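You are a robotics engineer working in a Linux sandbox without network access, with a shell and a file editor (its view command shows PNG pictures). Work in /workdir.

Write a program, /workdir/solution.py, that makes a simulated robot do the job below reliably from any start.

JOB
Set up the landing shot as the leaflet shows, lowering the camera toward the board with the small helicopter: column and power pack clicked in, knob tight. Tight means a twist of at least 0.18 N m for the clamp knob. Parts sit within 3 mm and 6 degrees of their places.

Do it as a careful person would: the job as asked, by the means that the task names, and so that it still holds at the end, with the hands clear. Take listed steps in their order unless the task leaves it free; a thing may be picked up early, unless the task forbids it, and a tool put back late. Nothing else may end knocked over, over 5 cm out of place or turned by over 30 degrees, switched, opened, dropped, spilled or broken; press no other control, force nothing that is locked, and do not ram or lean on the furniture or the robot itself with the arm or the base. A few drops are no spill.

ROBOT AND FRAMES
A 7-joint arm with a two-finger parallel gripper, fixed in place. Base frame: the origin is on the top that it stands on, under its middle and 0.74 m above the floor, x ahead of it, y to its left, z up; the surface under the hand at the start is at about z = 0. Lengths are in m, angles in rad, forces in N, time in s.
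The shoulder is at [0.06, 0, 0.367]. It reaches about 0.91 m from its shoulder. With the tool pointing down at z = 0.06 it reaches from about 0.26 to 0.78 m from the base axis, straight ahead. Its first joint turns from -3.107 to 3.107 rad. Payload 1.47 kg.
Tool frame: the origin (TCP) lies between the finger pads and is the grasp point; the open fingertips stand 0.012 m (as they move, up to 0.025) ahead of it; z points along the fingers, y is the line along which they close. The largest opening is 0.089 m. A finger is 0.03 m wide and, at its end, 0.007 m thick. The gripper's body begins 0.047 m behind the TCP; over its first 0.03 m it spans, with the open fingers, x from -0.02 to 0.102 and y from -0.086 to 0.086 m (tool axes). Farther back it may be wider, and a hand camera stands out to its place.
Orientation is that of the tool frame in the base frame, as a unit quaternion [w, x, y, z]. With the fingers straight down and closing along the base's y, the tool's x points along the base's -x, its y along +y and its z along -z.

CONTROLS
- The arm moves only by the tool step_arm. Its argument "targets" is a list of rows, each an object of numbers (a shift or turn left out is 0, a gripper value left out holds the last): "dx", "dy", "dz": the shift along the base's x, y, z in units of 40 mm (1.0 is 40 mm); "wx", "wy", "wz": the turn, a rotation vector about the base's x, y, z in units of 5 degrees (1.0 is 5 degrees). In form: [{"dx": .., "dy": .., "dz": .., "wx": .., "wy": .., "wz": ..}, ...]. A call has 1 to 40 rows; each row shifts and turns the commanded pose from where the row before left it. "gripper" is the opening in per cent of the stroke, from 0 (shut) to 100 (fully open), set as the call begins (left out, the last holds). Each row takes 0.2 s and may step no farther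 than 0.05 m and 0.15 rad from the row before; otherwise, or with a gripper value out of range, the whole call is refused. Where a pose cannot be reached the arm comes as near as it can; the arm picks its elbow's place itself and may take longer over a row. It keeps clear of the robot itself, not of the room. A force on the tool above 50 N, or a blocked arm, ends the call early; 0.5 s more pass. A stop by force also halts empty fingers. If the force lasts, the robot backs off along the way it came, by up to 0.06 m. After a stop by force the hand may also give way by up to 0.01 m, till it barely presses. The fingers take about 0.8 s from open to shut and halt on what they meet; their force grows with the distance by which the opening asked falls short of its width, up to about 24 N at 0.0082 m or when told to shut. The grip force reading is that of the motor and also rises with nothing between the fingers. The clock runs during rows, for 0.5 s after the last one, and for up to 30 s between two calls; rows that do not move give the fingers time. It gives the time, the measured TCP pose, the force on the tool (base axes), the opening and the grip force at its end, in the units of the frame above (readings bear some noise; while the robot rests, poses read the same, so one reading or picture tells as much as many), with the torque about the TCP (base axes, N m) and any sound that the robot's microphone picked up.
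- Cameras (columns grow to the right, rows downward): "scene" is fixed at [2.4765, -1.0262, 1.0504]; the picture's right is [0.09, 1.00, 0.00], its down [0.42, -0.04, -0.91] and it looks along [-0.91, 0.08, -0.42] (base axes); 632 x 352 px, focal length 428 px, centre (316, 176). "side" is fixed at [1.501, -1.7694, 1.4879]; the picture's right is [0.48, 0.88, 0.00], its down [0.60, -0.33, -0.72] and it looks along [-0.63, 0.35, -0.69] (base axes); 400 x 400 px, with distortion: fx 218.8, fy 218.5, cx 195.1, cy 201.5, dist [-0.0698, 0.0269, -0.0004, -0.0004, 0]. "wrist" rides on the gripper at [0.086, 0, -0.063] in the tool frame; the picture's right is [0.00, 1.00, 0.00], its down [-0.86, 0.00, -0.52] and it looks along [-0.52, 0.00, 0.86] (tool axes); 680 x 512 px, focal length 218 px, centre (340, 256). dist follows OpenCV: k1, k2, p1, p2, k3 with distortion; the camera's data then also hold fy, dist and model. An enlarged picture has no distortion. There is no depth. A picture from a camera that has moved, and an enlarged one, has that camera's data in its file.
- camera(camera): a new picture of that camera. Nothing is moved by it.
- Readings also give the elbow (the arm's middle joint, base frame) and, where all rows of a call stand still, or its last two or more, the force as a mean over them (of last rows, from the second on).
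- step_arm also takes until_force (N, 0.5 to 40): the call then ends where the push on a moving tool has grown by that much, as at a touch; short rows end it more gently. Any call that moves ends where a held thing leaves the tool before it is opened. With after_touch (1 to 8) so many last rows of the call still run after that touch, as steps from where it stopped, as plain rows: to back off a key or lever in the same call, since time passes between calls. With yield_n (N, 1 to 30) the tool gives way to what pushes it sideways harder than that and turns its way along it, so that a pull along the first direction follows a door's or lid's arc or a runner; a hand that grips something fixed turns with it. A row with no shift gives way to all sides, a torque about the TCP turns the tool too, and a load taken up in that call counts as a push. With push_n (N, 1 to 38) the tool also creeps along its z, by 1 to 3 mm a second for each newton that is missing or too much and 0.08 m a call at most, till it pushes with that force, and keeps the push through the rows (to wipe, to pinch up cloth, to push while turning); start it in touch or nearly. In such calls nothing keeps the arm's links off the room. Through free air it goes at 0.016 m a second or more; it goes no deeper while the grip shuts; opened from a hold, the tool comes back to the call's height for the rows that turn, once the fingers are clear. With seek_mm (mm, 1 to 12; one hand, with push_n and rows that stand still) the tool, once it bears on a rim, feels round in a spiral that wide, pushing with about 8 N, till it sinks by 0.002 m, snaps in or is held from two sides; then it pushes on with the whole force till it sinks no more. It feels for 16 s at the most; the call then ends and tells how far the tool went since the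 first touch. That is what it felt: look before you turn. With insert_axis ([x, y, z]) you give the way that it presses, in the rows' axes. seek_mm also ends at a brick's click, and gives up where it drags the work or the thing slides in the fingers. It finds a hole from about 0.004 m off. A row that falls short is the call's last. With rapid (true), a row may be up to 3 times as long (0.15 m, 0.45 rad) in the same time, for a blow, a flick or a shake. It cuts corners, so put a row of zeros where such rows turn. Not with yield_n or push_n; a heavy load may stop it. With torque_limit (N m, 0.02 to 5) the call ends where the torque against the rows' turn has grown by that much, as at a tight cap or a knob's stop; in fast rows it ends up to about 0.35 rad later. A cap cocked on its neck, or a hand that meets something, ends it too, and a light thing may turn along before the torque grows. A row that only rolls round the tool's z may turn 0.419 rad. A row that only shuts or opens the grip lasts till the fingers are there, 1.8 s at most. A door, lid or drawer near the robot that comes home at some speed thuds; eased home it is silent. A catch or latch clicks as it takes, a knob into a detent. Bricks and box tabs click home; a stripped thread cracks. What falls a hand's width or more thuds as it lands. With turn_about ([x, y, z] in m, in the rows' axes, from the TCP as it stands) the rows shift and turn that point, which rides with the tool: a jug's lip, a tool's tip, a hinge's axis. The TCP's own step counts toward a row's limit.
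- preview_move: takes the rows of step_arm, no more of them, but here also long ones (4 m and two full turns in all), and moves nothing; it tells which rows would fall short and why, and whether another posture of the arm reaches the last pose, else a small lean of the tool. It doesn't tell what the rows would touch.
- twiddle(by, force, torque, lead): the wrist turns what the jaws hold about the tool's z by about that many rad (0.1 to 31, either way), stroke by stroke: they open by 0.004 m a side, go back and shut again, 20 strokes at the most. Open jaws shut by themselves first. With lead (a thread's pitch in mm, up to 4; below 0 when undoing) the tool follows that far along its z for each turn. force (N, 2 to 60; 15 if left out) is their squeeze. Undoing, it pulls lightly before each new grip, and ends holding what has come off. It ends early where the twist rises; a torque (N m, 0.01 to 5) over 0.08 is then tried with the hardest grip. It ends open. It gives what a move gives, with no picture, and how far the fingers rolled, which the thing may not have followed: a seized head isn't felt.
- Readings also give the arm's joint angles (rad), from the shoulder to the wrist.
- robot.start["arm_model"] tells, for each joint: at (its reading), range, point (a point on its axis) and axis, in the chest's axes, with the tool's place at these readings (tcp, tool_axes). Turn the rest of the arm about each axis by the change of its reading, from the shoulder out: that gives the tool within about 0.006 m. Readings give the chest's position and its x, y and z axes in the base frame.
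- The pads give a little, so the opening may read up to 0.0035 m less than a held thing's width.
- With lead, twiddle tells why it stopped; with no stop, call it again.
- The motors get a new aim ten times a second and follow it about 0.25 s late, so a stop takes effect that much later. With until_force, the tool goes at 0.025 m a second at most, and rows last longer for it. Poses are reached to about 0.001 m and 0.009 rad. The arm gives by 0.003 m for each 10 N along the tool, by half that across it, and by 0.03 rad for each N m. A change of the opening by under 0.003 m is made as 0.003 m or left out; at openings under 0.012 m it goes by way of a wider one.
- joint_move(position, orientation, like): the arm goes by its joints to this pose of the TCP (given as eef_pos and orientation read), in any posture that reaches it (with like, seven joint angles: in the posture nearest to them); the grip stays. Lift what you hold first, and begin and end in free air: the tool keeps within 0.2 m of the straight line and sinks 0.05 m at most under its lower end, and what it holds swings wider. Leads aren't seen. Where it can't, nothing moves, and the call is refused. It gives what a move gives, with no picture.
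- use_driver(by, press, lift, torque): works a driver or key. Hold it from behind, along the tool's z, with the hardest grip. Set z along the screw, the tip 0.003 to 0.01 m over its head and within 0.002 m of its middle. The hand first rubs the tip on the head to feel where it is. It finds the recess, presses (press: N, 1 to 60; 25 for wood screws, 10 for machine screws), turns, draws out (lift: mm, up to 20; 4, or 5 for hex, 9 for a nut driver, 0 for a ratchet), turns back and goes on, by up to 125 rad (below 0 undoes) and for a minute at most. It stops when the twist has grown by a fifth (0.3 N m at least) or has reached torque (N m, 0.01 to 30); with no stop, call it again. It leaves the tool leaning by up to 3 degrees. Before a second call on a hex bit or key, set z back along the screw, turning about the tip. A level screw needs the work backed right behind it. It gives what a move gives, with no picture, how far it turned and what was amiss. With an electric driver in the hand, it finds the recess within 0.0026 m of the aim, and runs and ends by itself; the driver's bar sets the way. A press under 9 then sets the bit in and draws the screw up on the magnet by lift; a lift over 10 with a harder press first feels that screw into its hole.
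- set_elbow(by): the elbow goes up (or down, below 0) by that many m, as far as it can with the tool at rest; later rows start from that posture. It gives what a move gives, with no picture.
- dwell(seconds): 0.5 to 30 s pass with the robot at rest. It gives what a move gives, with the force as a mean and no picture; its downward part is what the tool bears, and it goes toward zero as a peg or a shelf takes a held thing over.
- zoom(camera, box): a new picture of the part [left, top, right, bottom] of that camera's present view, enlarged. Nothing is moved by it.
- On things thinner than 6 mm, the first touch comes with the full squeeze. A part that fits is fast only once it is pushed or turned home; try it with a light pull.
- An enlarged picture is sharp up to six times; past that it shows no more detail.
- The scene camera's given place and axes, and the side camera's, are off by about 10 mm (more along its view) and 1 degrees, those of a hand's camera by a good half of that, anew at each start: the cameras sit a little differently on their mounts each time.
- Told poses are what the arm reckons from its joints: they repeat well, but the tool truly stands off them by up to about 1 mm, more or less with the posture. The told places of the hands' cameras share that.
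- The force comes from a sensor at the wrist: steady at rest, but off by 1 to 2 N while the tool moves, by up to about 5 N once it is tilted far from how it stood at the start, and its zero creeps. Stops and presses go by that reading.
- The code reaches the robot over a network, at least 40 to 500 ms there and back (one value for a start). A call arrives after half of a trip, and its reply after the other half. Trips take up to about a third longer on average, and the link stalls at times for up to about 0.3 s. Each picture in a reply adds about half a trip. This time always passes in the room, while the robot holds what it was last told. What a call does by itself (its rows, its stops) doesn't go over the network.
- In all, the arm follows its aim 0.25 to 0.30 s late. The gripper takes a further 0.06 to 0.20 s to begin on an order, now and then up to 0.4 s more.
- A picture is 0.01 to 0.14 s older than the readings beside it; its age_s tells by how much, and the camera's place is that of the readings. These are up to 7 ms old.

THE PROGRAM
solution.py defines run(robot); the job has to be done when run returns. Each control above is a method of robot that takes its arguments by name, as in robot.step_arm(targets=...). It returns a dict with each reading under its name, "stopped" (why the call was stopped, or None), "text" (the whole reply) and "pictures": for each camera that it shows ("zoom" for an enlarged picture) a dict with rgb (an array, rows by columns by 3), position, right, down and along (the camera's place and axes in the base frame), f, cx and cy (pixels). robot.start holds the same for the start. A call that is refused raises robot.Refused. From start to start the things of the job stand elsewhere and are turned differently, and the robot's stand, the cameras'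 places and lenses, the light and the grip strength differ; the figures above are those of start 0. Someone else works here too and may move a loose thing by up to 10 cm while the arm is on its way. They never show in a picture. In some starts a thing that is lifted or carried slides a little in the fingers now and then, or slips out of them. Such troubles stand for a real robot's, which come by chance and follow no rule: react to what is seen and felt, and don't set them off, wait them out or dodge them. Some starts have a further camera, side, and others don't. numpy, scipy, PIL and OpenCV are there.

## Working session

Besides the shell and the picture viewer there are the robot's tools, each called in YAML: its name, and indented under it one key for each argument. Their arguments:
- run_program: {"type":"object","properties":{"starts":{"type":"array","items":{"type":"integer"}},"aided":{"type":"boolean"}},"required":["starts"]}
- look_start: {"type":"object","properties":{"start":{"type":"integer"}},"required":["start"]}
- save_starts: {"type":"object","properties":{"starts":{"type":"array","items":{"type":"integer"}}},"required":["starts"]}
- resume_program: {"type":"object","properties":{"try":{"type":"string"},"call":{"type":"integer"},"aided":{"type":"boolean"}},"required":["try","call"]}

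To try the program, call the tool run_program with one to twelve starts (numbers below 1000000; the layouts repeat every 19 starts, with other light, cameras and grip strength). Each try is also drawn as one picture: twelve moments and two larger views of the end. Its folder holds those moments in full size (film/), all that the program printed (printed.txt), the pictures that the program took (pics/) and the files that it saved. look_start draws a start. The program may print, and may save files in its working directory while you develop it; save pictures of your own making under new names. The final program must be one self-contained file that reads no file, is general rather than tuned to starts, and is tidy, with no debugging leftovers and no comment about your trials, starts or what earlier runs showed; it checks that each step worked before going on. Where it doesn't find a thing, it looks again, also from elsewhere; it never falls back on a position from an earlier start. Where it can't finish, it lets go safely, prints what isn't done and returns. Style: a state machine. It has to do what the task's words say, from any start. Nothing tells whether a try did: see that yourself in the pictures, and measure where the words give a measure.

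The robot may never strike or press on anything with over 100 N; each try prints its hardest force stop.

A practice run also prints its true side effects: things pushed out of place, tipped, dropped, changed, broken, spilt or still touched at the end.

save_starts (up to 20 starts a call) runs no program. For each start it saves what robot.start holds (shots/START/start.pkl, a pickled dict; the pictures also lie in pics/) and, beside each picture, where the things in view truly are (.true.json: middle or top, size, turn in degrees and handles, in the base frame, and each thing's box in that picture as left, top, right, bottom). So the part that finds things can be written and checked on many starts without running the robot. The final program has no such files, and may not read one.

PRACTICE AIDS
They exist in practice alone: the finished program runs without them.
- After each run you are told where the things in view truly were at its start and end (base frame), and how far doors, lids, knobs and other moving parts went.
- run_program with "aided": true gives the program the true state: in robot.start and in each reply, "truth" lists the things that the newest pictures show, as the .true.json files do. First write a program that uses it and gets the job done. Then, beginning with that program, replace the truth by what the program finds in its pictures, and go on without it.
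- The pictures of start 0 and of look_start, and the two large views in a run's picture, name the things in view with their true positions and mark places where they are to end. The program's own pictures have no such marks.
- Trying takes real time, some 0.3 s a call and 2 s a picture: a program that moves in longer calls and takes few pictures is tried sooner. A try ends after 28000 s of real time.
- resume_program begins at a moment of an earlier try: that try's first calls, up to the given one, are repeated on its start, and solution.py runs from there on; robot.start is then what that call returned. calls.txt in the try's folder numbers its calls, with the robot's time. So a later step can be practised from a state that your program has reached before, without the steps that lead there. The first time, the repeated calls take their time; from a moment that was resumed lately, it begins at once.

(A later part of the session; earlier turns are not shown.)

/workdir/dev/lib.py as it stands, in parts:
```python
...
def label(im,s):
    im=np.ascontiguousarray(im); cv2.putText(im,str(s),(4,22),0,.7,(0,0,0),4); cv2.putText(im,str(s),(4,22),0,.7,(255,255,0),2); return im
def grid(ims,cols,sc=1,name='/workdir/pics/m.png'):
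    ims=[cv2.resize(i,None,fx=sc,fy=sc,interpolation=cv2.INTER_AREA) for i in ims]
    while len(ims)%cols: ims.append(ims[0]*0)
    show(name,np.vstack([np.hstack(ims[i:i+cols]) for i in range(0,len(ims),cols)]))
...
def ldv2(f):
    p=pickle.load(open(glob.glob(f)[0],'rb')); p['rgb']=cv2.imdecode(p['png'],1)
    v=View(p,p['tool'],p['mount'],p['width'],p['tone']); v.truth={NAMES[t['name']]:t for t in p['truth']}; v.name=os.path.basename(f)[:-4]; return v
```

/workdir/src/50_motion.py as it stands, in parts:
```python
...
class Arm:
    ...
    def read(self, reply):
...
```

```bash
cd /workdir && cat src/90_job.py; cat dev/mk.sh dev/build.sh dev/tr.sh dev/sub.py; ls dev; ls runs | tail -20
```

```text
# ----------------------------------------------------------------- the job
LOOKOUTS = [(0.25, -0.1), (0, -0.25), (-0.25, -0.1), (0, 0), (0.33, 0.1), (-0.33, 0.1), (0.3, -0.3), (-0.3, -0.3)]
SEARCH_HEIGHT = 0.18
HOVER = 0.008
SEATED = 0.003
PROUD = {COLUMN: 0.001, KNOB: 0.007, PACK: 0.0035}  # how high these rest till they are made fast
KNOB_TORQUE = 0.26
PUSHES = (8, 11, 14, 17, 20, 23, 26, 29, 32, 36)
SHIFT_TOLERANCE, TURN_TOLERANCE = 0.003, np.radians(6)
MOST_ATTEMPTS, MOST_TRIES, MOST_TROUBLES = 3, 12, 30


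class Job:
    """The state machine: each state does one step, checks it and gives the next state."""

    def __init__(self, robot):
        self.robot, self.scene = robot, Scene()
        self.pilot = Pilot(robot, self.scene)
        self.arm, self.spotter = self.pilot.arm, Spotter(self.pilot)
        self.grasps = {part: Grasps(part, self.pilot.planner) for part in PARTS}
        self.done, self.tries, self.attempts, self.troubles, self.clicks = [], collections.Counter(), 0, 0, 0
        self.part = self.grasp = self.width = self.stage = self.goal = None

    def run(self, state):
        while state is not None:
            try:
                state = state()
            except Trouble as trouble:
                print(f'{state.__name__}: {trouble}')
                self.troubles += 1
                state = (None if state == self.give_up else
                         self.recover if self.troubles < MOST_TROUBLES else self.give_up)
        missing = [part.name for part in PARTS if part not in self.done]
        print('Not done: ' + ', '.join(missing) if missing else 'The landing shot is set up.')

    # Getting to know the table
    def find_board(self):
        arm, tried = self.arm, []
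        view = arm.look()
        for way in (0, 0.8, -0.8, 1.6, -1.6, 0.4, -0.4, None):
            spot, self.scene.board = find_board(view)
            if self.scene.board is not None:
                self.scene.floor = SEARCH_HEIGHT
                return self.calibrate
            if way is not None:
                self.pilot.face(apply(flat(0, 0, way), (0.48, 0, 0)) if spot is None else spot, 0.45, 0.3, tried[-2:])
                tried.append(arm.pose)
                view = arm.look()
        raise Trouble('the board does not show')

    def calibrate(self):
        arm, scene, tried, views, seen = self.arm, self.scene, [], [], []
        for _ in range(10):
            self.pilot.face(scene.board[:3, 3], 0.3, 0.45, tried[-4:])
            tried.append(arm.pose)
            view = arm.look(apply(scene.board, BOARD.v), 0.03)
            T = place_board(view, scene.board[:3, 3] * (1, 1, 0))
            if T is not None:
                views.append(view)
                seen.append(fit(BOARD, T, [view], np.array([0.02] * 3 + [0.03] * 3), 0.003)[0])
            if len(views) >= 5:
                mount, board, miss = calibrate(views[-5:], seen[-5:], scene.board)
                if miss < 0.0015:
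                    arm.mount, scene.board = mount, board
                    return self.find_leaflet
        raise Trouble('the views of the board disagree')

    def find_leaflet(self):
        scene, tried = self.scene, []
        for _ in range(4):
            self.pilot.face(apply(scene.board, (0, 0.2, 0.12)), 0.36, 0.8, tried)
            tried.append(self.arm.pose)
            scene.leaflet = place_leaflet(self.arm.look(), scene.board)
            if scene.leaflet is not None:
                break
        return self.survey

    def survey(self):
        """Look over the table till every part is found, first where the lost ones were last."""
        scene, tried = self.scene, {}
        scene.floor = SEARCH_HEIGHT
        places = [scene.lost_at[part] * (1, 1, 0) for part in scene.missing() if part in scene.lost_at]
        places += [apply(scene.board, (*lookout, 0)) for lookout in LOOKOUTS]
        for thorough, (k, place) in itertools.product((False, True), enumerate(places)):
            if scene.missing():
                try:
                    self.pilot.face(place, 0.42, 0.2 + 0.3 * thorough, tried.get(k, ()))
                except Trouble:
                    continue
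                tried[k] = [self.arm.pose]
                self.spotter.scan(thorough)
        if self.next_part() in scene.missing():
            raise Trouble(f'the {self.next_part().name} does not show')
        scene.floor = CARRY_HEIGHT
        return self.choose

    def next_part(self):
        return next((part for part in PARTS if part not in self.done), None)

    # Fetching a part
    def choose(self):
        """Plan how to take the next part."""
        scene = self.scene
        self.done = [part for part in self.done if part in scene.parts]
        self.part = part = self.next_part()
        if part is None:
            return self.inspect
        if part not in scene.parts:
            return self.survey
        if part not in SCENERY and not self.tries[part]:
            self.part = part = next(filter(self.is_hemmed_in, PARTS[PARTS.index(part) + 1:]), part)
        self.tries[part] += 1
        if self.tries[part] > MOST_TRIES:
            return self.give_up
        self.grasp, twin, self.stage = self.grasps[part].plan(scene, part is not self.next_part())
        scene.parts[part], self.width = scene.parts[part] @ twin, self.grasps[part].widths[self.grasp]
        return self.approach

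    def is_hemmed_in(self, part):
        """Whether a later part should be moved now, as the rig would be in the way of getting it."""
        scene, cost = self.scene, self.grasps[part].least_cost
        return part in scene.parts and self.tries[part] < 4 and cost(scene.at_turn_of(part)) > cost(scene) + 1

    def grasp_pose(self):
        return self.scene.parts[self.part] @ self.grasps[self.part].poses[self.grasp]

    def has_moved(self, planned):
        """Look at the part again; tells whether it is gone, or too far from where the plan had it."""
        part, scene = self.part, self.scene
        if part in scene.parts:
            self.spotter.relocate(part)
        return (part not in scene.parts or norm(self.grasp_pose()[:3, 3] - planned[:3, 3]) > 0.012
                or norm(rotation_between(self.grasp_pose(), planned)) > 0.2
                or hand_gaps(self.grasp_pose()[None], self.width, LEAST_SLACK, scene.boxes(part))[0] < -0.001)

    def approach(self):
        """Go over the part and see that it and its neighbours are still there."""
        part, scene, tool = self.part, self.scene, self.grasp_pose()
        q, cost = self.grasps[part].postures(tool[None], scene.boxes(part), 0.06, near=self.arm.q)
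        if np.isinf(cost[0]):
            raise Trouble(f'the {part.name} is out of reach')
        height = max(CARRY_HEIGHT, apply(scene.parts[part], part.shape.v)[:, 2].max() + 0.012)
        self.arm.set_opening(self.width + 0.022)
        self.pilot.travel(over(tool @ BACK_OFF, self.pilot.load(), 0, height), q[0])
        self.spotter.scan()
        return self.choose if self.has_moved(tool) else self.pick

    def pick(self):
        """Slide in round the part, grip it and lift it."""
        arm, pilot, part, tool = self.arm, self.pilot, self.part, self.grasp_pose()
        arm.set_opening(widest_opening(tool, self.width, self.scene.boxes(part)))
        arm.go_to(tool @ BACK_OFF)
        if self.has_moved(tool):
            pilot.rise()
            return self.choose
        tool = self.grasp_pose()
        if not arm.can_move_to(tool):
            raise Trouble(f'the {part.name} is out of reach')
        arm.go_to(tool @ BACK_OFF)
        pilot.slide_to(tool)
        pilot.take(part, self.width)
        pilot.rise(0.03)
        self.attempts = 0
        return self.carry

    # Putting it in its place
    def carry(self):
        """Bring the part over its home, or over a place on the table where it can be taken anew."""
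        pilot, part, scene = self.pilot, self.part, self.scene
        self.spotter.measure_held(self.look_at_held())
        hold, self.attempts = self.grasps[part].only(inv(pilot.in_hand), self.width), self.attempts + 1
        for at_home, goals in self.destinations():
            rise = (part.depth if at_home else 0.03) + 0.03
            cost = hold.rate(goals, scene.boxes(), rise)[0]
            if not at_home:
                cost[clearance(carried(goals, part.spheres), scene.boxes()) < 0.008] = np.inf
            if np.isfinite(cost).any():
                goals = goals[cost < cost.min() + 0.3]
                q, cost = hold.postures(goals @ hold.poses[0], scene.boxes(), rise, -1, self.arm.q)
                if np.isfinite(cost).any():
                    self.goal = goals[cost.argmin()]
                    pilot.travel(over(self.goal @ hold.poses[0], pilot.load(), rise), q[cost.argmin()])
                    return self.align if at_home else self.set_down
        raise Trouble(f'there is no place for the {part.name} as it is held')

    def destinations(self):
        """Sets of poses for the held part, the most wanted first, and whether they are its home."""
        part, scene = self.part, self.scene
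        if self.stage is not None:
            yield False, self.stage[None]
        elif part is self.next_part() and self.attempts <= MOST_ATTEMPTS:
            yield True, scene.home(part) @ part.twins
        spots = scene.free_spots(part, self.arm.pose[:3, 3] * (1, 1, 0))
        for gap, stance in itertools.product((0, 0.004, 0.008), part.stances if spots else ()):
            yield False, np.array([flat(*spot[:2], yaw, gap) @ stance @ twin for spot in spots
                                   for yaw in np.arange(12) * np.pi / 6 for twin in part.twins])

    def look_at_held(self, *more):
        return self.arm.look(np.vstack([apply(self.arm.pose @ self.pilot.in_hand, self.part.shape.v), *more]))

    def set_down(self):
        """Stand the part on the table."""
        pilot = self.pilot
        self.spotter.measure_held(self.look_at_held())
        tool = self.goal @ inv(pilot.in_hand)
        self.arm.go_to(shift(0, 0, 0.03) @ tool)
        if pilot.lower(tool[2, 3], 3) > 0.005:
            self.stage = None
            raise Trouble(f'something is under the {self.part.name}')
        pilot.release(shift(0, 0, -apply(self.goal, self.part.shape.v)[:, 2].min()) @ self.goal)
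        return self.choose

    def align(self):
        """Hover over the seat, and line the part up with it by pictures that show both."""
        arm, pilot, part = self.arm, self.pilot, self.part
        for _ in range(4):
            view = self.look_at_held(apply(self.goal, circle(0.03, part.depth, n=8)))
            self.spotter.measure_held(view)
            seat = self.spotter.measure_seat(part, view, [(part.shape, arm.pose @ pilot.in_hand)])
            self.goal = self.goal if seat is None else part.turned_like(seat, self.goal)
            tool = self.goal @ inv(pilot.in_hand)
            if hand_gaps(tool[None], self.width, LEAST_SLACK, self.scene.boxes())[0] < -0.001:
                raise Trouble(f'the {part.name} has slid in the fingers')
            tool[2, 3] += part.depth + HOVER
            near = norm(tool[:3, 3] - arm.aim[:3, 3]) < 0.002 and norm(rotation_between(tool, arm.aim)) < 0.03
            arm.go_to(tool, 0.008)
            if near:
                return self.seat
        raise Trouble(f'the {part.name} does not hold still')

    def seat(self):
        """Feel the part down into its seat, and round for the hole if it bears on the rim."""
        arm, pilot, part = self.arm, self.pilot, self.part
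        level = (self.goal @ inv(pilot.in_hand))[2, 3] + PROUD.get(part, 0)
        self.clicks = arm.clicks
        left = pilot.lower(level, 3 if part in SCENERY else 5)
        if left > SEATED and part not in SCENERY:
            arm.step([{}] * 3, push_n=8, seek_mm=3, insert_axis=[0, 0, -1])
            left = arm.pose[2, 3] - level
        if left > SEATED + 0.002 * (part in SCENERY) or not pilot.is_holding():
            raise Trouble(f'the {part.name} does not go down')
        return self.tighten if part is KNOB else self.release

    def tighten(self):
        """Screw the knob down till it is tight."""
        arm = self.arm
        for _ in range(5):
            arm.read(arm.call('twiddle', by=20, force=15, torque=KNOB_TORQUE, lead=1.25))
            if arm.stopped:
                break
        tight = 'rose to the torque' in str(arm.stopped)
        self.pilot.release(self.goal)
        if not tight:
            raise Trouble('the knob does not get tight')
        return self.check

    def release(self):
        self.pilot.release(self.goal)
        return self.press if self.part in (COLUMN, PACK) and self.arm.clicks == self.clicks else self.check

    def press(self):
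        """Press the part home with the shut fingertips till it snaps in."""
        arm, pilot, part, scene = self.arm, self.pilot, self.part, self.scene
        top = apply(self.goal, (0, 0, part.shape.v[:, 2].max() + fingertip(0)))
        tools = np.array([frame(self.goal[:3, :3] @ turn(0, 0, yaw) @ turn(0, np.pi, 0), top)
                          for yaw in np.arange(8) * np.pi / 4])
        q, cost = self.grasps[part].postures(tools, scene.boxes(), 0, near=arm.q)
        gap = clearance(carried(tools, hand_spheres(0)[PAD_SPHERES:]), scene.boxes(part))
        cost += np.where(gap > 0.004, 2 * np.maximum(0, 1 - gap / 0.03), np.inf)
        if np.isinf(cost.min()):
            raise Trouble(f'the top of the {part.name} is out of reach')
        tool = tools[cost.argmin()]
        pilot.travel(tool @ BACK_OFF, q[cost.argmin()])
        arm.set_opening(0)
        arm.go_to(shift(0, 0, 0.012) @ tool)
        if abs(pilot.lower(tool[2, 3] + PROUD[part], 4)) < 0.005:
            for force in PUSHES:
                if arm.clicks == self.clicks:
                    arm.step([{}] * 8, push_n=force)
        arm.go_to(tool @ BACK_OFF, 0.008)
        if arm.clicks == self.clicks:
            raise Trouble(f'the {part.name} did not snap in')
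        return self.check

    # Checking
    def is_home(self, part, share):
        """Whether a part was seen at its home: within this share of the tolerances where it is free to stray."""
        scene = self.scene
        if part not in scene.parts or part.bearer not in (None, *scene.parts):
            return False
        T, home = scene.parts[part], scene.home(part)
        shifted = norm(T[:3, 3] - home[:3, 3]) / SHIFT_TOLERANCE
        turned_off = norm(rotation_between(T, home)) / TURN_TOLERANCE
        if part in SCENERY:
            return max(shifted, turned_off) < share
        return part in scene.fast or shifted < 1.5 and turned_off < (share if part is CAMERA else 1.5)

    def check(self):
        """See that the part sits as it should, and well within the tolerances."""
        part, scene = self.part, self.scene
        parts = [BRACKET, KNOB] if part is KNOB else [part]
        if part in PROUD:
            scene.fast.update(parts)
        self.spotter.measure_placed(parts, apply(self.goal, part.shape.middle), 0.2, 2)
        if self.is_home(part, 0.6 if self.tries[part] < 6 else 0.9):
            self.done.append(part)
        return self.choose

    def inspect(self):
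        """With the hand clear, see that nothing has been disturbed."""
        self.spotter.measure_placed(PARTS, apply(self.scene.board, (0, -0.02, 0.1)), 0.32, 3)
        self.done = [part for part in PARTS if part not in SCENERY or self.is_home(part, 1)]
        return self.choose if len(self.done) < len(PARTS) else None

    # Trouble
    def recover(self):
        """Get clear of things, then go on with what the hand holds, or look again."""
        arm, pilot, scene, part = self.arm, self.pilot, self.scene, self.part
        arm.rest()
        if scene.board is None or arm.mount is CAMERA_IN_TOOL:
            return self.find_board
        if pilot.is_holding():
            pilot.lift_out()
            return self.carry
        if pilot.held is not None:
            scene.lost_at[part], pilot.held = apply(arm.pose @ pilot.in_hand, part.balance), None
        elif part in scene.parts and self.grasp is not None:
            self.grasps[part].shunned.append(self.grasp_pose())
        pilot.back_out()
        return self.survey

    def give_up(self):
        """Lower what the hand holds till it rests, and leave it."""
        arm, pilot = self.arm, self.pilot
        if pilot.is_holding():
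            pilot.lower(arm.aim[2, 3] - lowest(arm.aim, pilot.load()), 3)
            pilot.release(arm.pose @ pilot.in_hand)
        pilot.back_out()


def run(robot):
    job = Job(robot)
    job.run(job.find_board)
#!/bin/bash
# mk.sh [stop-state|-] [state pickle] [extra.py]
cd /workdir; rm -f /tmp/opt.py; touch /tmp/opt.py
[ -n "$1" ] && [ "$1" != - ] && echo "DEV['stop']='$1'" >> /tmp/opt.py
[ -n "$2" ] && [ "$2" != - ] && python -c "
import base64,zlib,os,sys
f='$2'; print('DEV[\"resume\"]=(%r,%r)'%(os.path.basename(f)[:-3],base64.b64encode(zlib.compress(open(f,'rb').read())).decode()))" >> /tmp/opt.py
dev/build.sh dev/log.py /tmp/opt.py $3
#!/bin/bash
cd /workdir; cat src/*.py "$@" > solution.py; python -m py_compile solution.py && wc -l solution.py; rm -rf __pycache__
#!/bin/bash
# tr.sh run [from-pattern] [v]
f=$(ls -d /workdir/runs/$1*/trace.txt | head -1)
if [ -n "$3" ]; then awk "/$2/,0" $f | cut -c1-230; else awk "/${2:-==}/,0" $f | awk '!/^   #/ || /stopped|heard|push_n|twiddle/' | grep -v -E "^== (choose|check|release|approach|pick|carry|align)|locate.*survey" | cut -c1-200; fi
def sub(f,a,b,n=1):
    f='/workdir/src/'+f if not f.startswith('/') else f
    s=open(f).read(); assert s.count(a)==n,(f,a,s.count(a)); open(f,'w').write(s.replace(a,b))
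ba.py
ba2.py
base.py
boardpar.pkl
boardpar2.pkl
boulders0.pkl
boulders1.pkl
build.sh
carve.py
dense_black.pkl
dense_white.pkl
devfit.py
devutil.py
e1.py
e2.py
e3.py
e4.py
e5.py
f1.py
f2.py
f3.py
f4.py
f5.py
keep.py
kin.py
layouts.pkl
layouts.py
ld.py
leafcheck.py
lib.py
log.py
mk.sh
mont.py
pm.py
sub.py
t1.py
t2.py
t3.py
t4.py
t5.py
t6.py
t7.py
t8.py
tr.sh
vis.py
022_start1
023_start1
023_start2
023_start3
024_start1
024_start15
025_start1
026_start2
026_start3
026_start5
026_start6
026_start7
026_start8
027_start4
028_start10
028_start11
028_start12
028_start13
028_start4
028_start9
```

```bash
cd /workdir && cat dev/log.py dev/lib.py dev/t5.py dev/t7.py
```

```text
# ---- dev logging
import pickle, time, functools, io, sys, traceback
np.set_printoptions(precision=1,suppress=True,linewidth=200)
DEV=dict(resume=None,stop=None,calls=0,t=0,truth={},n=0,state='')
NAMES={'black boulder':BLACK_BOULDER,'white boulder':WHITE_BOULDER,'small helicopter':HELICOPTER,'column':COLUMN,'camera bracket':BRACKET,'clamp knob':KNOB,'ring lamp':LAMP,'descent camera':CAMERA,'power pack':PACK}
_trace=open('trace.txt','w')
def log(*a): print(*a,file=_trace,flush=True)
def mm(v): return np.round(1000*np.asarray(v),1)
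def dg(v): return np.round(np.degrees(v),1)
_call=Arm.call
def _c(self,control,**k):
    DEV['calls']+=1
    try: r=_call(self,control,**k)
    except Trouble as e: DEV['calls']-=1; log('   REFUSED',e,str(k)[:400],'from',self.q.tolist()); raise
    if control=='joint_move': log('   #%d'%DEV['calls'],'swing',mm(r['eef_pos']),np.round(r['joint angles'],2).tolist(),'off',round(np.abs(np.array(r['joint angles'])-k['like']).max(),2))
    tr=r.get('truth')
    if tr:
        for t in (tr['things'] if isinstance(tr,dict) else tr):
            if t['name'] in NAMES: DEV['truth'][NAMES[t['name']]]=t
    if 'time_s' in r: DEV['t']=r['time_s']
    if 'eef_pos' in r and control not in('joint_move',) or r.get('stopped'):
        rows=k.get('targets',[]); tot=[40*sum(x.get(a,0) for x in rows) for a in('dx','dy','dz')]
        opt={a:(round(b,3) if isinstance(b,float) else b) for a,b in k.items() if a not in('targets','position','orientation','like')}
        known=('time_s','eef_pos','orientation','contact_force','ft_torque','width','finger_force','joint angles','elbow','chest','joints allow','mean force','truth')
        extra=' | '.join(l for l in r['text'].split('\n') if not l.startswith(known))[:400].replace('the force on the tool changed by as much as was asked; the commanded pose now lies on the row\'s line, as far along as the tool got','touch')
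        log('   #%d'%DEV['calls'],control,len(rows),np.array(tot),opt or '','->',mm(r['eef_pos']),'F',np.array(r.get('mean force',r['contact_force'])),'T',mm(r['ft_torque']),'w',mm(r['width']),extra)
    return r
Arm.call=_c
def draw(view,bodies,others=()):
    im=view.rgb.copy()
    for shape,T in bodies:
        idx=view.visible_edges(shape,T,[b for b in list(bodies)+list(others) if b[0] is not shape])
        for u,v in view.project(apply(T,shape.points[idx])): cv2.circle(im,(int(u*16),int(v*16)),16,(255,0,255),-1,cv2.LINE_AA,4)
    return im
_look=Arm.look
def _l(self,*a,**k):
    v=_look(self,*a,**k); DEV['n']+=1; DEV['view']=v; DEV['drawn']=[]
    v.name='v%03d_%s'%(DEV['n'],DEV['state'])
    pickle.dump(dict(png=cv2.imencode('.jpg',v.rgb,[1,97])[1],f=v.f,cx=v.c[0]+.5,cy=v.c[1]+.5,tool=v.tool,mount=self.mount,width=self.width,tone=v.tone,truth=list(DEV['truth'].values())),open(v.name+'.pkl','wb'))
    return v
Arm.look=_l
def overlay(shape,T):
    v=DEV['view']; DEV['drawn'].append((shape,T)); cv2.imwrite(v.name+'.jpg',draw(v,DEV['drawn'])[...,::-1])
_fit=fit
def fit(*a,**k):
    r=_fit(*a,**k); DEV['fit']=r; DEV.setdefault('sup',[]).append(round(r[1],2)); return r
_locate=locate
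def locate(part,*a,**k):
    T,r=_locate(part,*a,**k); t=DEV['truth'].get(part)
    log('  locate',DEV['view'].name,part.name,round(r,2),'' if T is None or not t else 'err %s %s'%(mm(apply(T,part.shape.middle)-t['centre']),dg(yaw_of(flat(0,0,-np.radians(t['yaw']))@T)) if t['tilt']<5 else ''))
    if r>LIKELY: overlay(part.shape,T)
    return T,r
_mh=Spotter.measure_held
def _m(self,view,*a,**k):
    p=self.pilot; old=p.arm.pose@p.in_hand; DEV['sup']=[]
    try: r=_mh(self,view,*a,**k)
    finally:
        new=p.arm.pose@p.in_hand; t=DEV['truth'].get(p.held)
        log('  held',view.name,'sup',DEV['sup'][0],max(DEV['sup']),len(DEV['sup']),'change',mm(new[:3,3]-old[:3,3]),dg(rotation_between(old,new)),'' if not t else 'err %s %s'%(mm(apply(new,p.held.shape.middle)-t['centre']),dg(yaw_of(flat(0,0,-np.radians(t['yaw']))@new)) if t['tilt']<5 else ''))
        overlay(p.held.shape,new)
    return r
Spotter.measure_held=_m
_ms=Spotter.measure_seat
def _s(self,part,view,*a,**k):
    old=self.scene.home(part)
    try: r=_ms(self,part,view,*a,**k)
    finally: overlay(BOARD_CLOSE if part.bearer is None else part.bearer.shape,DEV['fit'][0])
    log('  seat',view.name,'sup',DEV['sup'][-1],'' if r is None else 'change %s %s'%(mm(r[:3,3]-old[:3,3]),dg(rotation_between(old,r))[2]))
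    return r
Spotter.measure_seat=_s
_mp=Spotter.measure_placed
def _p(self,parts,*a,**k):
    DEV['sup']=[]; r=_mp(self,parts,*a,**k); sc=self.scene
    for p,s in zip(parts,DEV['sup'][-len(parts):]):
        t=DEV['truth'].get(p); T=sc.parts.get(p)
        if T is None or p.bearer not in (None,*sc.parts): log('  placed',p.name,s,'LOST'); continue
        h=sc.home(p)
        log('  placed',p.name,s,'off',mm(T[:3,3]-h[:3,3]),dg(rotation_between(h,T)),'' if not t else 'err %s %s tilt %s'%(mm(apply(T,p.shape.middle)-t['centre']),dg(yaw_of(flat(0,0,-np.radians(t['yaw']))@T)),t['tilt']))
    if T is not None: overlay(p.shape,T)
    return r
Spotter.measure_placed=_p
_lo=Pilot.lower
def _lw(self,*a,**k):
    r=_lo(self,*a,**k); log('  left',mm(r)); return r
Pilot.lower=_lw
class _P(pickle.Pickler):
    def persistent_id(s,o): return o.name if isinstance(o,Part) else None
class _U(pickle.Unpickler):
    def persistent_load(s,n): return next(p for p in PARTS if p.name==n)
def _state(job):
    return dict(job={k:v for k,v in vars(job).items() if k not in('robot','scene','pilot','arm','spotter','grasps')},scene=vars(job.scene),
        pilot={k:v for k,v in vars(job.pilot).items() if k not in('arm','planner','scene')},arm=dict(mount=job.arm.mount,tone=job.arm.tone,focal=job.arm.focal,clicks=job.arm.clicks,q=job.arm.q,aim=job.arm.aim,pose=job.arm.pose,width=job.arm.width))
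class Halt(BaseException): pass
def _wrap(f):
    @functools.wraps(f)
    def g(job):
        part=job.part.name.replace(' ','-') if job.part else ''
        DEV['state']=f.__name__+'_'+part
        _P(open('s%03d_%s.pk'%(DEV['calls'],DEV['state']),'wb')).dump(_state(job))
        log('==',DEV['state'],'t',DEV['t'],'call',DEV['calls'],'cpu',round(time.process_time()))
        if DEV['stop'] and DEV['state'].startswith(DEV['stop']): raise Halt
        try: return f(job)
        except Trouble as e: log('  TROUBLE',e); raise
    return g
for _n in 'find_board calibrate find_leaflet survey choose approach pick carry set_down align seat click tighten press release check inspect recover give_up'.split():
    if hasattr(Job,_n): setattr(Job,_n,_wrap(getattr(Job,_n)))
def run(robot):
    job=Job(robot); state=job.find_board
    if DEV['resume']:
        name,data=DEV['resume']; import base64,zlib
        s=_U(io.BytesIO(zlib.decompress(base64.b64decode(data)))).load()
        vars(job).update(s['job']); vars(job.scene).update(s['scene']); vars(job.pilot).update(s['pilot']); vars(job.arm).update({k:v for k,v in s['arm'].items() if k not in('q','pose','width','aim') or k=='aim' and norm(v[:3,3]-job.arm.pose[:3,3])<.002})
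        DEV['calls']=int(name[1:].split('_')[0]); state=getattr(job,'_'.join(name.split('_')[1:-1]))
    try: job.run(state)
    except Halt: print('halted')
    except Exception: log(traceback.format_exc()); raise
    print('end t',DEV['t'],'calls',DEV['calls'],'cpu',round(time.process_time()),'troubles',job.troubles)
import glob as _g
for _f in sorted(_g.glob('/workdir/src/*.py')): exec(compile(open(_f).read(),_f,'exec'))
import pickle, json, glob, time, sys, os
np.set_printoptions(precision=4,suppress=True,linewidth=200)
def show(name,rgb): cv2.imwrite(name,np.ascontiguousarray(rgb[...,::-1]))
def draw(view, bodies, others=(), im=None, col=(255,0,255)):
    im=view.rgb.copy() if im is None else im
    for shape,T in bodies:
        idx=view.visible_edges(shape,T,[b for b in list(bodies)+list(others) if b[0] is not shape])
        for u,v in view.project(apply(T,shape.points[idx])):
            cv2.circle(im,(int(u*16),int(v*16)),int(16*.8),col,-1,cv2.LINE_AA,4)
    return im
def label(im,s):
    im=np.ascontiguousarray(im); cv2.putText(im,str(s),(4,22),0,.7,(0,0,0),4); cv2.putText(im,str(s),(4,22),0,.7,(255,255,0),2); return im
def grid(ims,cols,sc=1,name='/workdir/pics/m.png'):
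    ims=[cv2.resize(i,None,fx=sc,fy=sc,interpolation=cv2.INTER_AREA) for i in ims]
    while len(ims)%cols: ims.append(ims[0]*0)
    show(name,np.vstack([np.hstack(ims[i:i+cols]) for i in range(0,len(ims),cols)]))
def start_of(s): return pickle.load(open(f'/workdir/shots/{s}/start.pkl','rb'))
def truth_of(s):
    T={}
    for f in glob.glob(f'/workdir/shots/{s}/pics/*.true.json'):
        for t in json.load(open(f))['things']: T[t['name']]=t
    return T
class FakeRobot:
    def __init__(s,st): s.start=st
def ldv(f,mount=None):
    p=pickle.load(open(f,'rb')); p['rgb']=cv2.imdecode(p['png'],1)
    v=View(p,p['tool'],p['mount'] if mount is None else mount,p['width']); v.p=p
    tr=p.get('truth') or []
    if isinstance(tr,dict): tr=tr['things']
    v.truth={t['name']:t for t in tr}
    return v
NAMES={'black boulder':BLACK_BOULDER,'white boulder':WHITE_BOULDER,'small helicopter':HELICOPTER,'column':COLUMN,'camera bracket':BRACKET,'clamp knob':KNOB,'ring lamp':LAMP,'descent camera':CAMERA,'power pack':PACK}
def true_pose(t):
    p=NAMES[t['name']]; R=turn(0,0,np.radians(t['yaw']))
    if t['tilt']>45: R=R@(turn(0,np.radians(t['tilt']),0) if p is COLUMN else turn(-np.radians(t['tilt']),0,0))
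    mid=p.shape.middle*[1,1,1] if 'boulder' not in p.name else np.array([0,0,.015])
    return frame(R,t['centre'])@shift(*-mid)
class _U(pickle.Unpickler):
    def persistent_load(s,n): return next(p for p in PARTS if p.name==n)
def ldstate(f): return _U(open(glob.glob(f)[0],'rb')).load()
def ldv2(f):
    p=pickle.load(open(glob.glob(f)[0],'rb')); p['rgb']=cv2.imdecode(p['png'],1)
    v=View(p,p['tool'],p['mount'],p['width'],p['tone']); v.truth={NAMES[t['name']]:t for t in p['truth']}; v.name=os.path.basename(f)[:-4]; return v
exec(open('/workdir/dev/lib.py').read())
LAY=pickle.load(open('/workdir/dev/layouts.pkl','rb'))
pl=Planner(start_of(0)); GR={p:Grasps(p,pl) for p in PARTS}
lean=lambda T:round(np.degrees(np.arccos(np.clip(-T[2,2],-1,1))))
def scene_of(s):
    sc=Scene(); sc.board=LAY[s]['board']; sc.leaflet=LAY[s]['leaflet']; sc.parts={NAMES[n]:T for n,T in LAY[s]['parts'].items()}
    loc=apply(inv(sc.board),sc.spots); sc.is_table=(loc[:,1]>-.42)&(loc[:,1]<.33)&(np.abs(loc[:,0])<.55); return sc
def chain(sc,p,early=False):
    out=''
    for k in range(6):
        here=sc.parts[p]
        try: i,tw,stage=GR[p].plan(sc,early)
        except Trouble: return out+' FAIL'
        G=GR[p].poses[i]
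        out+=' %d>%d'%(lean(here@tw@G),lean((sc.home(p) if stage is None else stage)@G))
        if stage is None: return out
        sc.parts[p]=stage; out+='*'
        if early: return out+str(stage[:2,3].round(2))
    return out+' LOOP'
if sys.argv[0].endswith('t5.py'):
  for s in [int(a) for a in sys.argv[1:]] or range(19):
    sc=scene_of(s); out='%2d'%s; t=time.time()
    for n,p in enumerate(PARTS):
        if p is COLUMN:
            for l in PARTS[4:]:
                if l in sc.parts and GR[l].least_cost(sc.at_turn_of(l))>GR[l].least_cost(sc)+1: out+=' EARLY '+l.name[:3]+chain(sc,l,True)+'|'
        if p in sc.parts: out+=' '+p.name[:3]+chain(sc,p)+'|'
        sc.parts[p]=sc.home(p)
    print(out,round(time.time()-t),flush=True)
exec(open('/workdir/dev/t5.py').read())
for p in PARTS:
    if not any(a in p.name for a in sys.argv[1:]): continue
    for k,st in enumerate(p.stances):
        out='%s st%d up%s'%(p.name,k,st[2,:3].round(2)); t=time.time()
        for yaw in (0.3,2.4):
            sc=scene_of(1).at_turn_of(p); sp=sc.free_spots(p,sc.board[:3,3])[0]
            sc.parts[p]=flat(*sp[:2],yaw)@st; out+=' |'+chain(sc,p)
        print(out,round(time.time()-t),flush=True)
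```

```bash
cd /workdir && for s in 9 10 11 12 13; do echo "#### $s"; grep -E "locate|TROUBLE" runs/028_start$s/trace.txt | cut -c1-130 | tail -22; done
```

```text
#### 9
  locate v013_survey_ white boulder 0.17 err [-155.9 -544.1    0.4] 41.1
  locate v013_survey_ column 0.23 err [-101.7 -487.2   71. ] 
  locate v013_survey_ lamp 0.74 err [ 0.3 -0.3  0.1] 24.5
  locate v014_survey_ white boulder 0.36 err [-44.2 -48.3   0.4] 41.3
  locate v014_survey_ column 0.76 err [ 0.1 -0.4  0.1] 
  locate v015_survey_ white boulder 0.31 err [-564.  -655.1    0.4] -145.1
  locate v016_survey_ white boulder 0.79 err [-0.5 -1.4  0.4] 0.5
  locate v017_survey_ bracket 0.49 err [ 3.2  4.  -0. ] -0.4
  locate v018_survey_ knob 0.89 err [-0.1 -1.   0. ] -111.0
  locate v019_survey_ power pack 1.07 err [ 0.3 -0.2  0.5] 
  TROUBLE no way to grasp the black boulder
  TROUBLE no way to grasp the black boulder
  TROUBLE no way to grasp the black boulder
  TROUBLE no way to grasp the black boulder
  TROUBLE no way to grasp the black boulder
  TROUBLE no way to grasp the black boulder
  TROUBLE no way to grasp the black boulder
  TROUBLE no way to grasp the black boulder
  TROUBLE no way to grasp the black boulder
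  TROUBLE no way to grasp the black boulder
  TROUBLE no way to grasp the black boulder
  TROUBLE no way to grasp the black boulder
#### 10
  locate v026_approach_black-boulder black boulder 0.63 err [-0.6 -0.8  0.2] 0.1
  locate v027_pick_black-boulder black boulder 0.61 err [-0.5 -1.   0.3] 0.4
  locate v034_approach_white-boulder white boulder 0.76 err [ 0.7 -0.3  0.4] -0.7
  locate v035_pick_white-boulder white boulder 0.74 err [0.9 0.2 0.4] -0.4
  TROUBLE the arm was stopped: the held thing left the tool; the commanded pose is now the measured one
  locate v038_survey_white-boulder white boulder 0.61 err [-2.3 -0.3  0.4] 
  locate v040_approach_white-boulder white boulder 0.71 err [-1.7 -1.1  0.6] 
  locate v041_pick_white-boulder white boulder 0.71 err [-1.9 -0.8  1.5] 
  locate v045_approach_white-boulder white boulder 0.39 err [6.  3.4 5.5] 
  locate v047_survey_white-boulder white boulder 0.38 err [-0.1 -0.1 -2.7] 
  locate v050_survey_white-boulder white boulder 0.44 err [-3.7  1.2 -2.5] 
  locate v054_survey_white-boulder white boulder 0.14 err [377.5 -72.6   1.4] 
  locate v056_survey_white-boulder white boulder 0.56 err [-150.7  695.5    1.4] 
  TROUBLE no way to grasp the white boulder
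  TROUBLE no way to grasp the white boulder
  TROUBLE no way to grasp the white boulder
  TROUBLE no way to grasp the white boulder
  TROUBLE no way to grasp the white boulder
  TROUBLE no way to grasp the white boulder
  TROUBLE no way to grasp the white boulder
  TROUBLE no way to grasp the white boulder
  TROUBLE no way to grasp the white boulder
#### 11
  locate v019_survey_ power pack 1.17 err [-0.5 -0.1  0.7] 
  locate v021_survey_ black boulder 0.98 err [-2.2 -0.5  0.1] 0.2
  locate v021_survey_ helicopter 0.2 err [ 52.5 141.3  -0.2] 36.3
  locate v022_survey_ helicopter 0.13 err [-414.6  782.3   -0.3] -42.2
  locate v023_survey_ helicopter 0.19 err [-460.7  619.2   -0.2] -21.5
  locate v024_survey_ helicopter 0.12 err [ 95.9 140.4  -0.3] -36.0
  locate v025_survey_ white boulder 0.71 err [-1.7  1.2  0.4] -0.2
  locate v027_survey_ helicopter 0.82 err [-3.   2.3 -0.3] -0.1
  locate v029_approach_black-boulder black boulder 0.73 err [-0.5  0.4  0.1] -1.4
  locate v030_pick_black-boulder black boulder 0.74 err [-0.   0.8  0.1] -1.5
  TROUBLE the fingers missed the black boulder
  locate v032_approach_black-boulder black boulder 0.57 err [-2.7 -2.  -1.3] 
  locate v034_approach_black-boulder black boulder 0.5 err [-0.   0.9 -1.9] 
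  locate v036_approach_black-boulder black boulder 0.46 err [-5.5  4.7 -7.9] 
  TROUBLE no way to grasp the black boulder
  TROUBLE no way to grasp the black boulder
  TROUBLE no way to grasp the black boulder
  TROUBLE no way to grasp the black boulder
  TROUBLE no way to grasp the black boulder
  TROUBLE no way to grasp the black boulder
  TROUBLE no way to grasp the black boulder
  TROUBLE no way to grasp the black boulder
#### 12
  locate v016_survey_ power pack 1.13 err [-1.  -0.1  0.1] 
  locate v018_survey_ white boulder 0.86 err [-2.3  0.3  0.4] 0.4
  locate v018_survey_ column 0.17 err [-61.4 257.8  -0.3] 
  locate v020_survey_ column 0.67 err [-0.8 -0.2 -0.1] 
  locate v022_approach_black-boulder black boulder 0.68 err [-0.6  0.6  0.1] -0.5
  locate v023_pick_black-boulder black boulder 0.71 err [-0.4  0.7  0.2] -0.5
  TROUBLE the fingers missed the black boulder
  locate v025_approach_black-boulder black boulder 0.45 err [-0.9 -1.4 -7.7] 
  locate v027_survey_black-boulder black boulder 0.13 err [-343.5  212.6    1.4] 
  locate v028_survey_black-boulder black boulder 0.22 err [  79.  -623.7   -1.9] 
  locate v029_survey_black-boulder black boulder 0.45 err [-1.4  0.9 -1.9] 
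  locate v030_survey_black-boulder black boulder 0.79 err [-736.7 -617.7   -1.9] 
  TROUBLE no way to grasp the black boulder
  TROUBLE no way to grasp the black boulder
  TROUBLE no way to grasp the black boulder
  TROUBLE no way to grasp the black boulder
  TROUBLE no way to grasp the black boulder
  TROUBLE no way to grasp the black boulder
  TROUBLE no way to grasp the black boulder
  TROUBLE no way to grasp the black boulder
  TROUBLE no way to grasp the black boulder
  TROUBLE no way to grasp the black boulder
#### 13
  locate v015_survey_ bracket 0.86 err [ 0.8 -0.4  0. ] -0.3
  locate v016_survey_ knob 0.93 err [-0.3 -1.4 -0. ] -95.8
  locate v018_survey_ white boulder 0.24 err [-357.6   86.6    0.4] 83.8
  locate v018_survey_ column 0.28 err [-397.3   -8.6   71. ] 
  locate v019_survey_ white boulder 0.72 err [ 70.4 102.7   0.4] -25.1
  locate v019_survey_ column 0.06 err [  9.2 -83.6  71. ] 
  locate v021_survey_ column 0.65 err [-0.1  0.7  0.1] 
  locate v023_survey_ power pack 1.14 err [ 2.5 -1.2 -0.2] 
  locate v025_approach_black-boulder black boulder 0.69 err [0.9 0.3 0. ] 0.8
  locate v026_pick_black-boulder black boulder 0.65 err [0.7 0.  0. ] 0.6
  TROUBLE no way to grasp the white boulder
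  TROUBLE no way to grasp the white boulder
  TROUBLE no way to grasp the white boulder
  TROUBLE no way to grasp the white boulder
  TROUBLE no way to grasp the white boulder
  TROUBLE no way to grasp the white boulder
  TROUBLE no way to grasp the white boulder
  TROUBLE no way to grasp the white boulder
  TROUBLE no way to grasp the white boulder
  TROUBLE no way to grasp the white boulder
  TROUBLE no way to grasp the white boulder
  TROUBLE no way to grasp the white boulder
```

```bash
cd /workdir && cat > /tmp/a.py <<'E'
exec(open('dev/lib.py').read())
fs=['028_start13/v019*.jpg','028_start9/v012*.jpg','028_start12/v030*.jpg','028_start10/v056*.jpg','028_start10/v050*.pkl','028_start11/v036*.jpg','028_start12/v029*.jpg','028_start10/v045*.pkl','028_start9/v017*.jpg']
ims=[]
for f in fs:
    g=glob.glob('runs/'+f)
    if not g: g=glob.glob('runs/'+f.replace('.jpg','.pkl'))
    im=cv2.imread(g[0])[...,::-1] if g[0].endswith('jpg') else ldv2(g[0]).rgb
    ims.append(label(cv2.resize(im,(560,422)),f))
grid(ims,3)
E
python /tmp/a.py
```

```text
(no output)
```

View /workdir/pics/m.png

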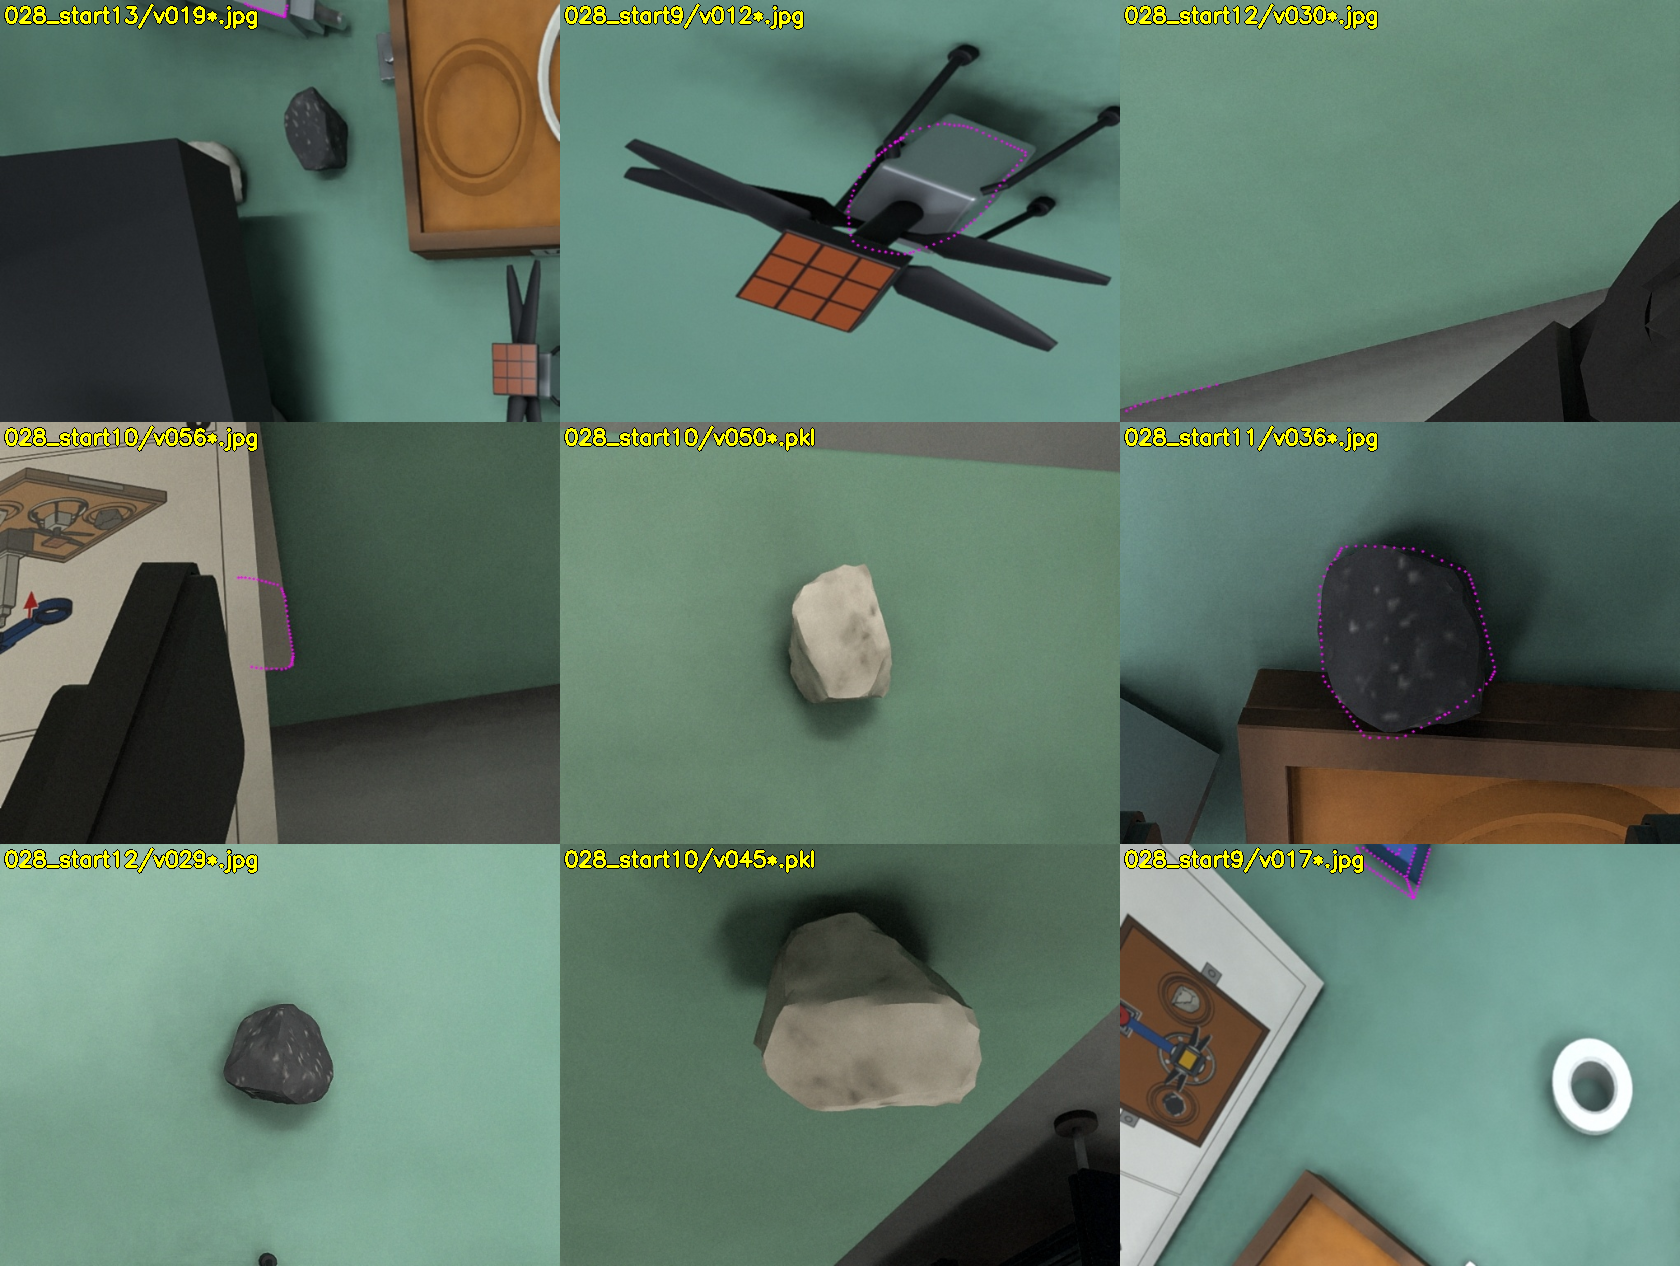

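```bash
cd /workdir && grep -n -B6 -A8 "left the tool" runs/028_start4/trace.txt | cut -c1-200 | grep -v "^--" | head -70; cat runs/028_start4/printed.txt | tail -20
```

```text
192-== pick_column t 239.2 call 150 cpu 42
193-   #151 step_arm 3 [ -2.5  -0.1 -45. ]  -> [234.2 286.7  66. ] F [-1.8  0.1 -0.3] T [ -10. -140.   60.] w 44.1 
194-  locate v058_pick_column column 0.73 err [1.  0.1 0.2] 
195-   #154 step_arm 1 [ 0.9 -0.3  0.1]  -> [235.3 286.8  66.4] F [-1.6  0.2 -0.2] T [ -20. -130.   70.] w 44.1 
196-   #155 step_arm 12 [-41.2  -7.1 -35.9] {'until_force': 5} -> [194.  278.6  30.5] F [-1.6  0.3 -0.2] T [ -20. -130.   70.] w 44.1 
197-   #156 step_arm 1 [0 0 0] {'gripper': 0.0} -> [194.1 278.7  30.7] F [-1.6  0.4 -0.2] T [ -50. -130.   80.] w 22.0 
198:   #157 step_arm 8 [ 0.   0.  86.9]  -> [194.1 278.8  75.3] F [-1.5  0.3 -0.3] T [ -30. -110.   90.] w 0.0 stopped in row 5: the held thing left the tool; the commanded pose is now the measured on
199:  TROUBLE the arm was stopped: stopped in row 5: the held thing left the tool; the commanded pose is now the measured one
200-== recover_column t 250.2 call 157 cpu 43
201-   #158 step_arm 3 [0 0 0]  -> [194.1 278.8  75.2] F [-1.6  0.3 -0.5] T [ -40. -100.   80.] w 0.0 
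202-   #159 step_arm 4 [ 0.   0.  36.7]  -> [193.5 278.2 111.8] F [-1.7  0.1 -0.3] T [ -20. -120.   50.] w 0.0 
203-== survey_column t 253.1 call 159 cpu 43
204-   #160 swing [226.6 346.  321.9] [1.02, -0.05, 0.05, 2.08, 0.09, 1.4, -2.1] off 0.05
205-  locate v060_survey_column column 0.23 err [ 73.  272.9  -0.4] 
206-  locate v061_survey_column column 0.71 err [ 0.2  0.8 -0. ] 
207-== choose_column t 255.3 call 163 cpu 47
212-== pick_column t 264.0 call 167 cpu 49
213-   #168 step_arm 3 [  0.1  -0.7 -44.9]  -> [235.6 285.7  66.2] F [-1.4  0.2 -0.2] T [ -10. -120.   60.] w 44.4 
214-  locate v064_pick_column column 0.74 err [0.8 0.6 0.3] 
215-   #171 step_arm 1 [0.3 0.1 0.3]  -> [235.4 285.7  66.7] F [-1.4  0.2 -0.6] T [-20. -80.  50.] w 44.4 
216-   #172 step_arm 11 [-40.9  -6.9 -36. ] {'until_force': 5} -> [194.6 279.2  30.2] F [-2.1  0.5 -0.7] T [ -50. -110.   90.] w 44.4 
217-   #173 step_arm 1 [0 0 0] {'gripper': 0.0} -> [194.9 279.1  30.7] F [-1.6 -0.1 -0.3] T [  0. -80.  60.] w 22.0 
218:   #174 step_arm 8 [ 0.   0.  86.7]  -> [195.1 278.6 116.4] F [-1.7  0.2 -0.4] T [ -30. -110.   60.] w 0.0 stopped in row 8: the held thing left the tool; the commanded pose is now the measured on
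219:  TROUBLE the arm was stopped: stopped in row 8: the held thing left the tool; the commanded pose is now the measured one
220-== recover_column t 277.8 call 174 cpu 51
221-   #175 step_arm 3 [0 0 0]  -> [195.1 278.6 116.4] F [-1.6  0.2 -0.5] T [ -20. -110.   50.] w 0.0 
222-== survey_column t 279.2 call 175 cpu 51
223-   #176 swing [227.5 345.8 322.4] [0.96, -0.04, 0.11, 2.07, 0.09, 1.4, -2.11] off 0.11
224-  locate v066_survey_column column 0.21 err [ 68.2 270.1  -0.6] 
225-  locate v067_survey_column column 0.69 err [-1.3 -1.6  0.1] 
226-== choose_column t 281.4 call 179 cpu 54
227-== approach_column t 281.4 call 179 cpu 55
pick: the arm was stopped: stopped in row 5: the held thing left the tool; the commanded pose is now the measured one
pick: the arm was stopped: stopped in row 8: the held thing left the tool; the commanded pose is now the measured one
The landing shot is set up.
end t 814.1 calls 404 cpu 102 troubles 2
```

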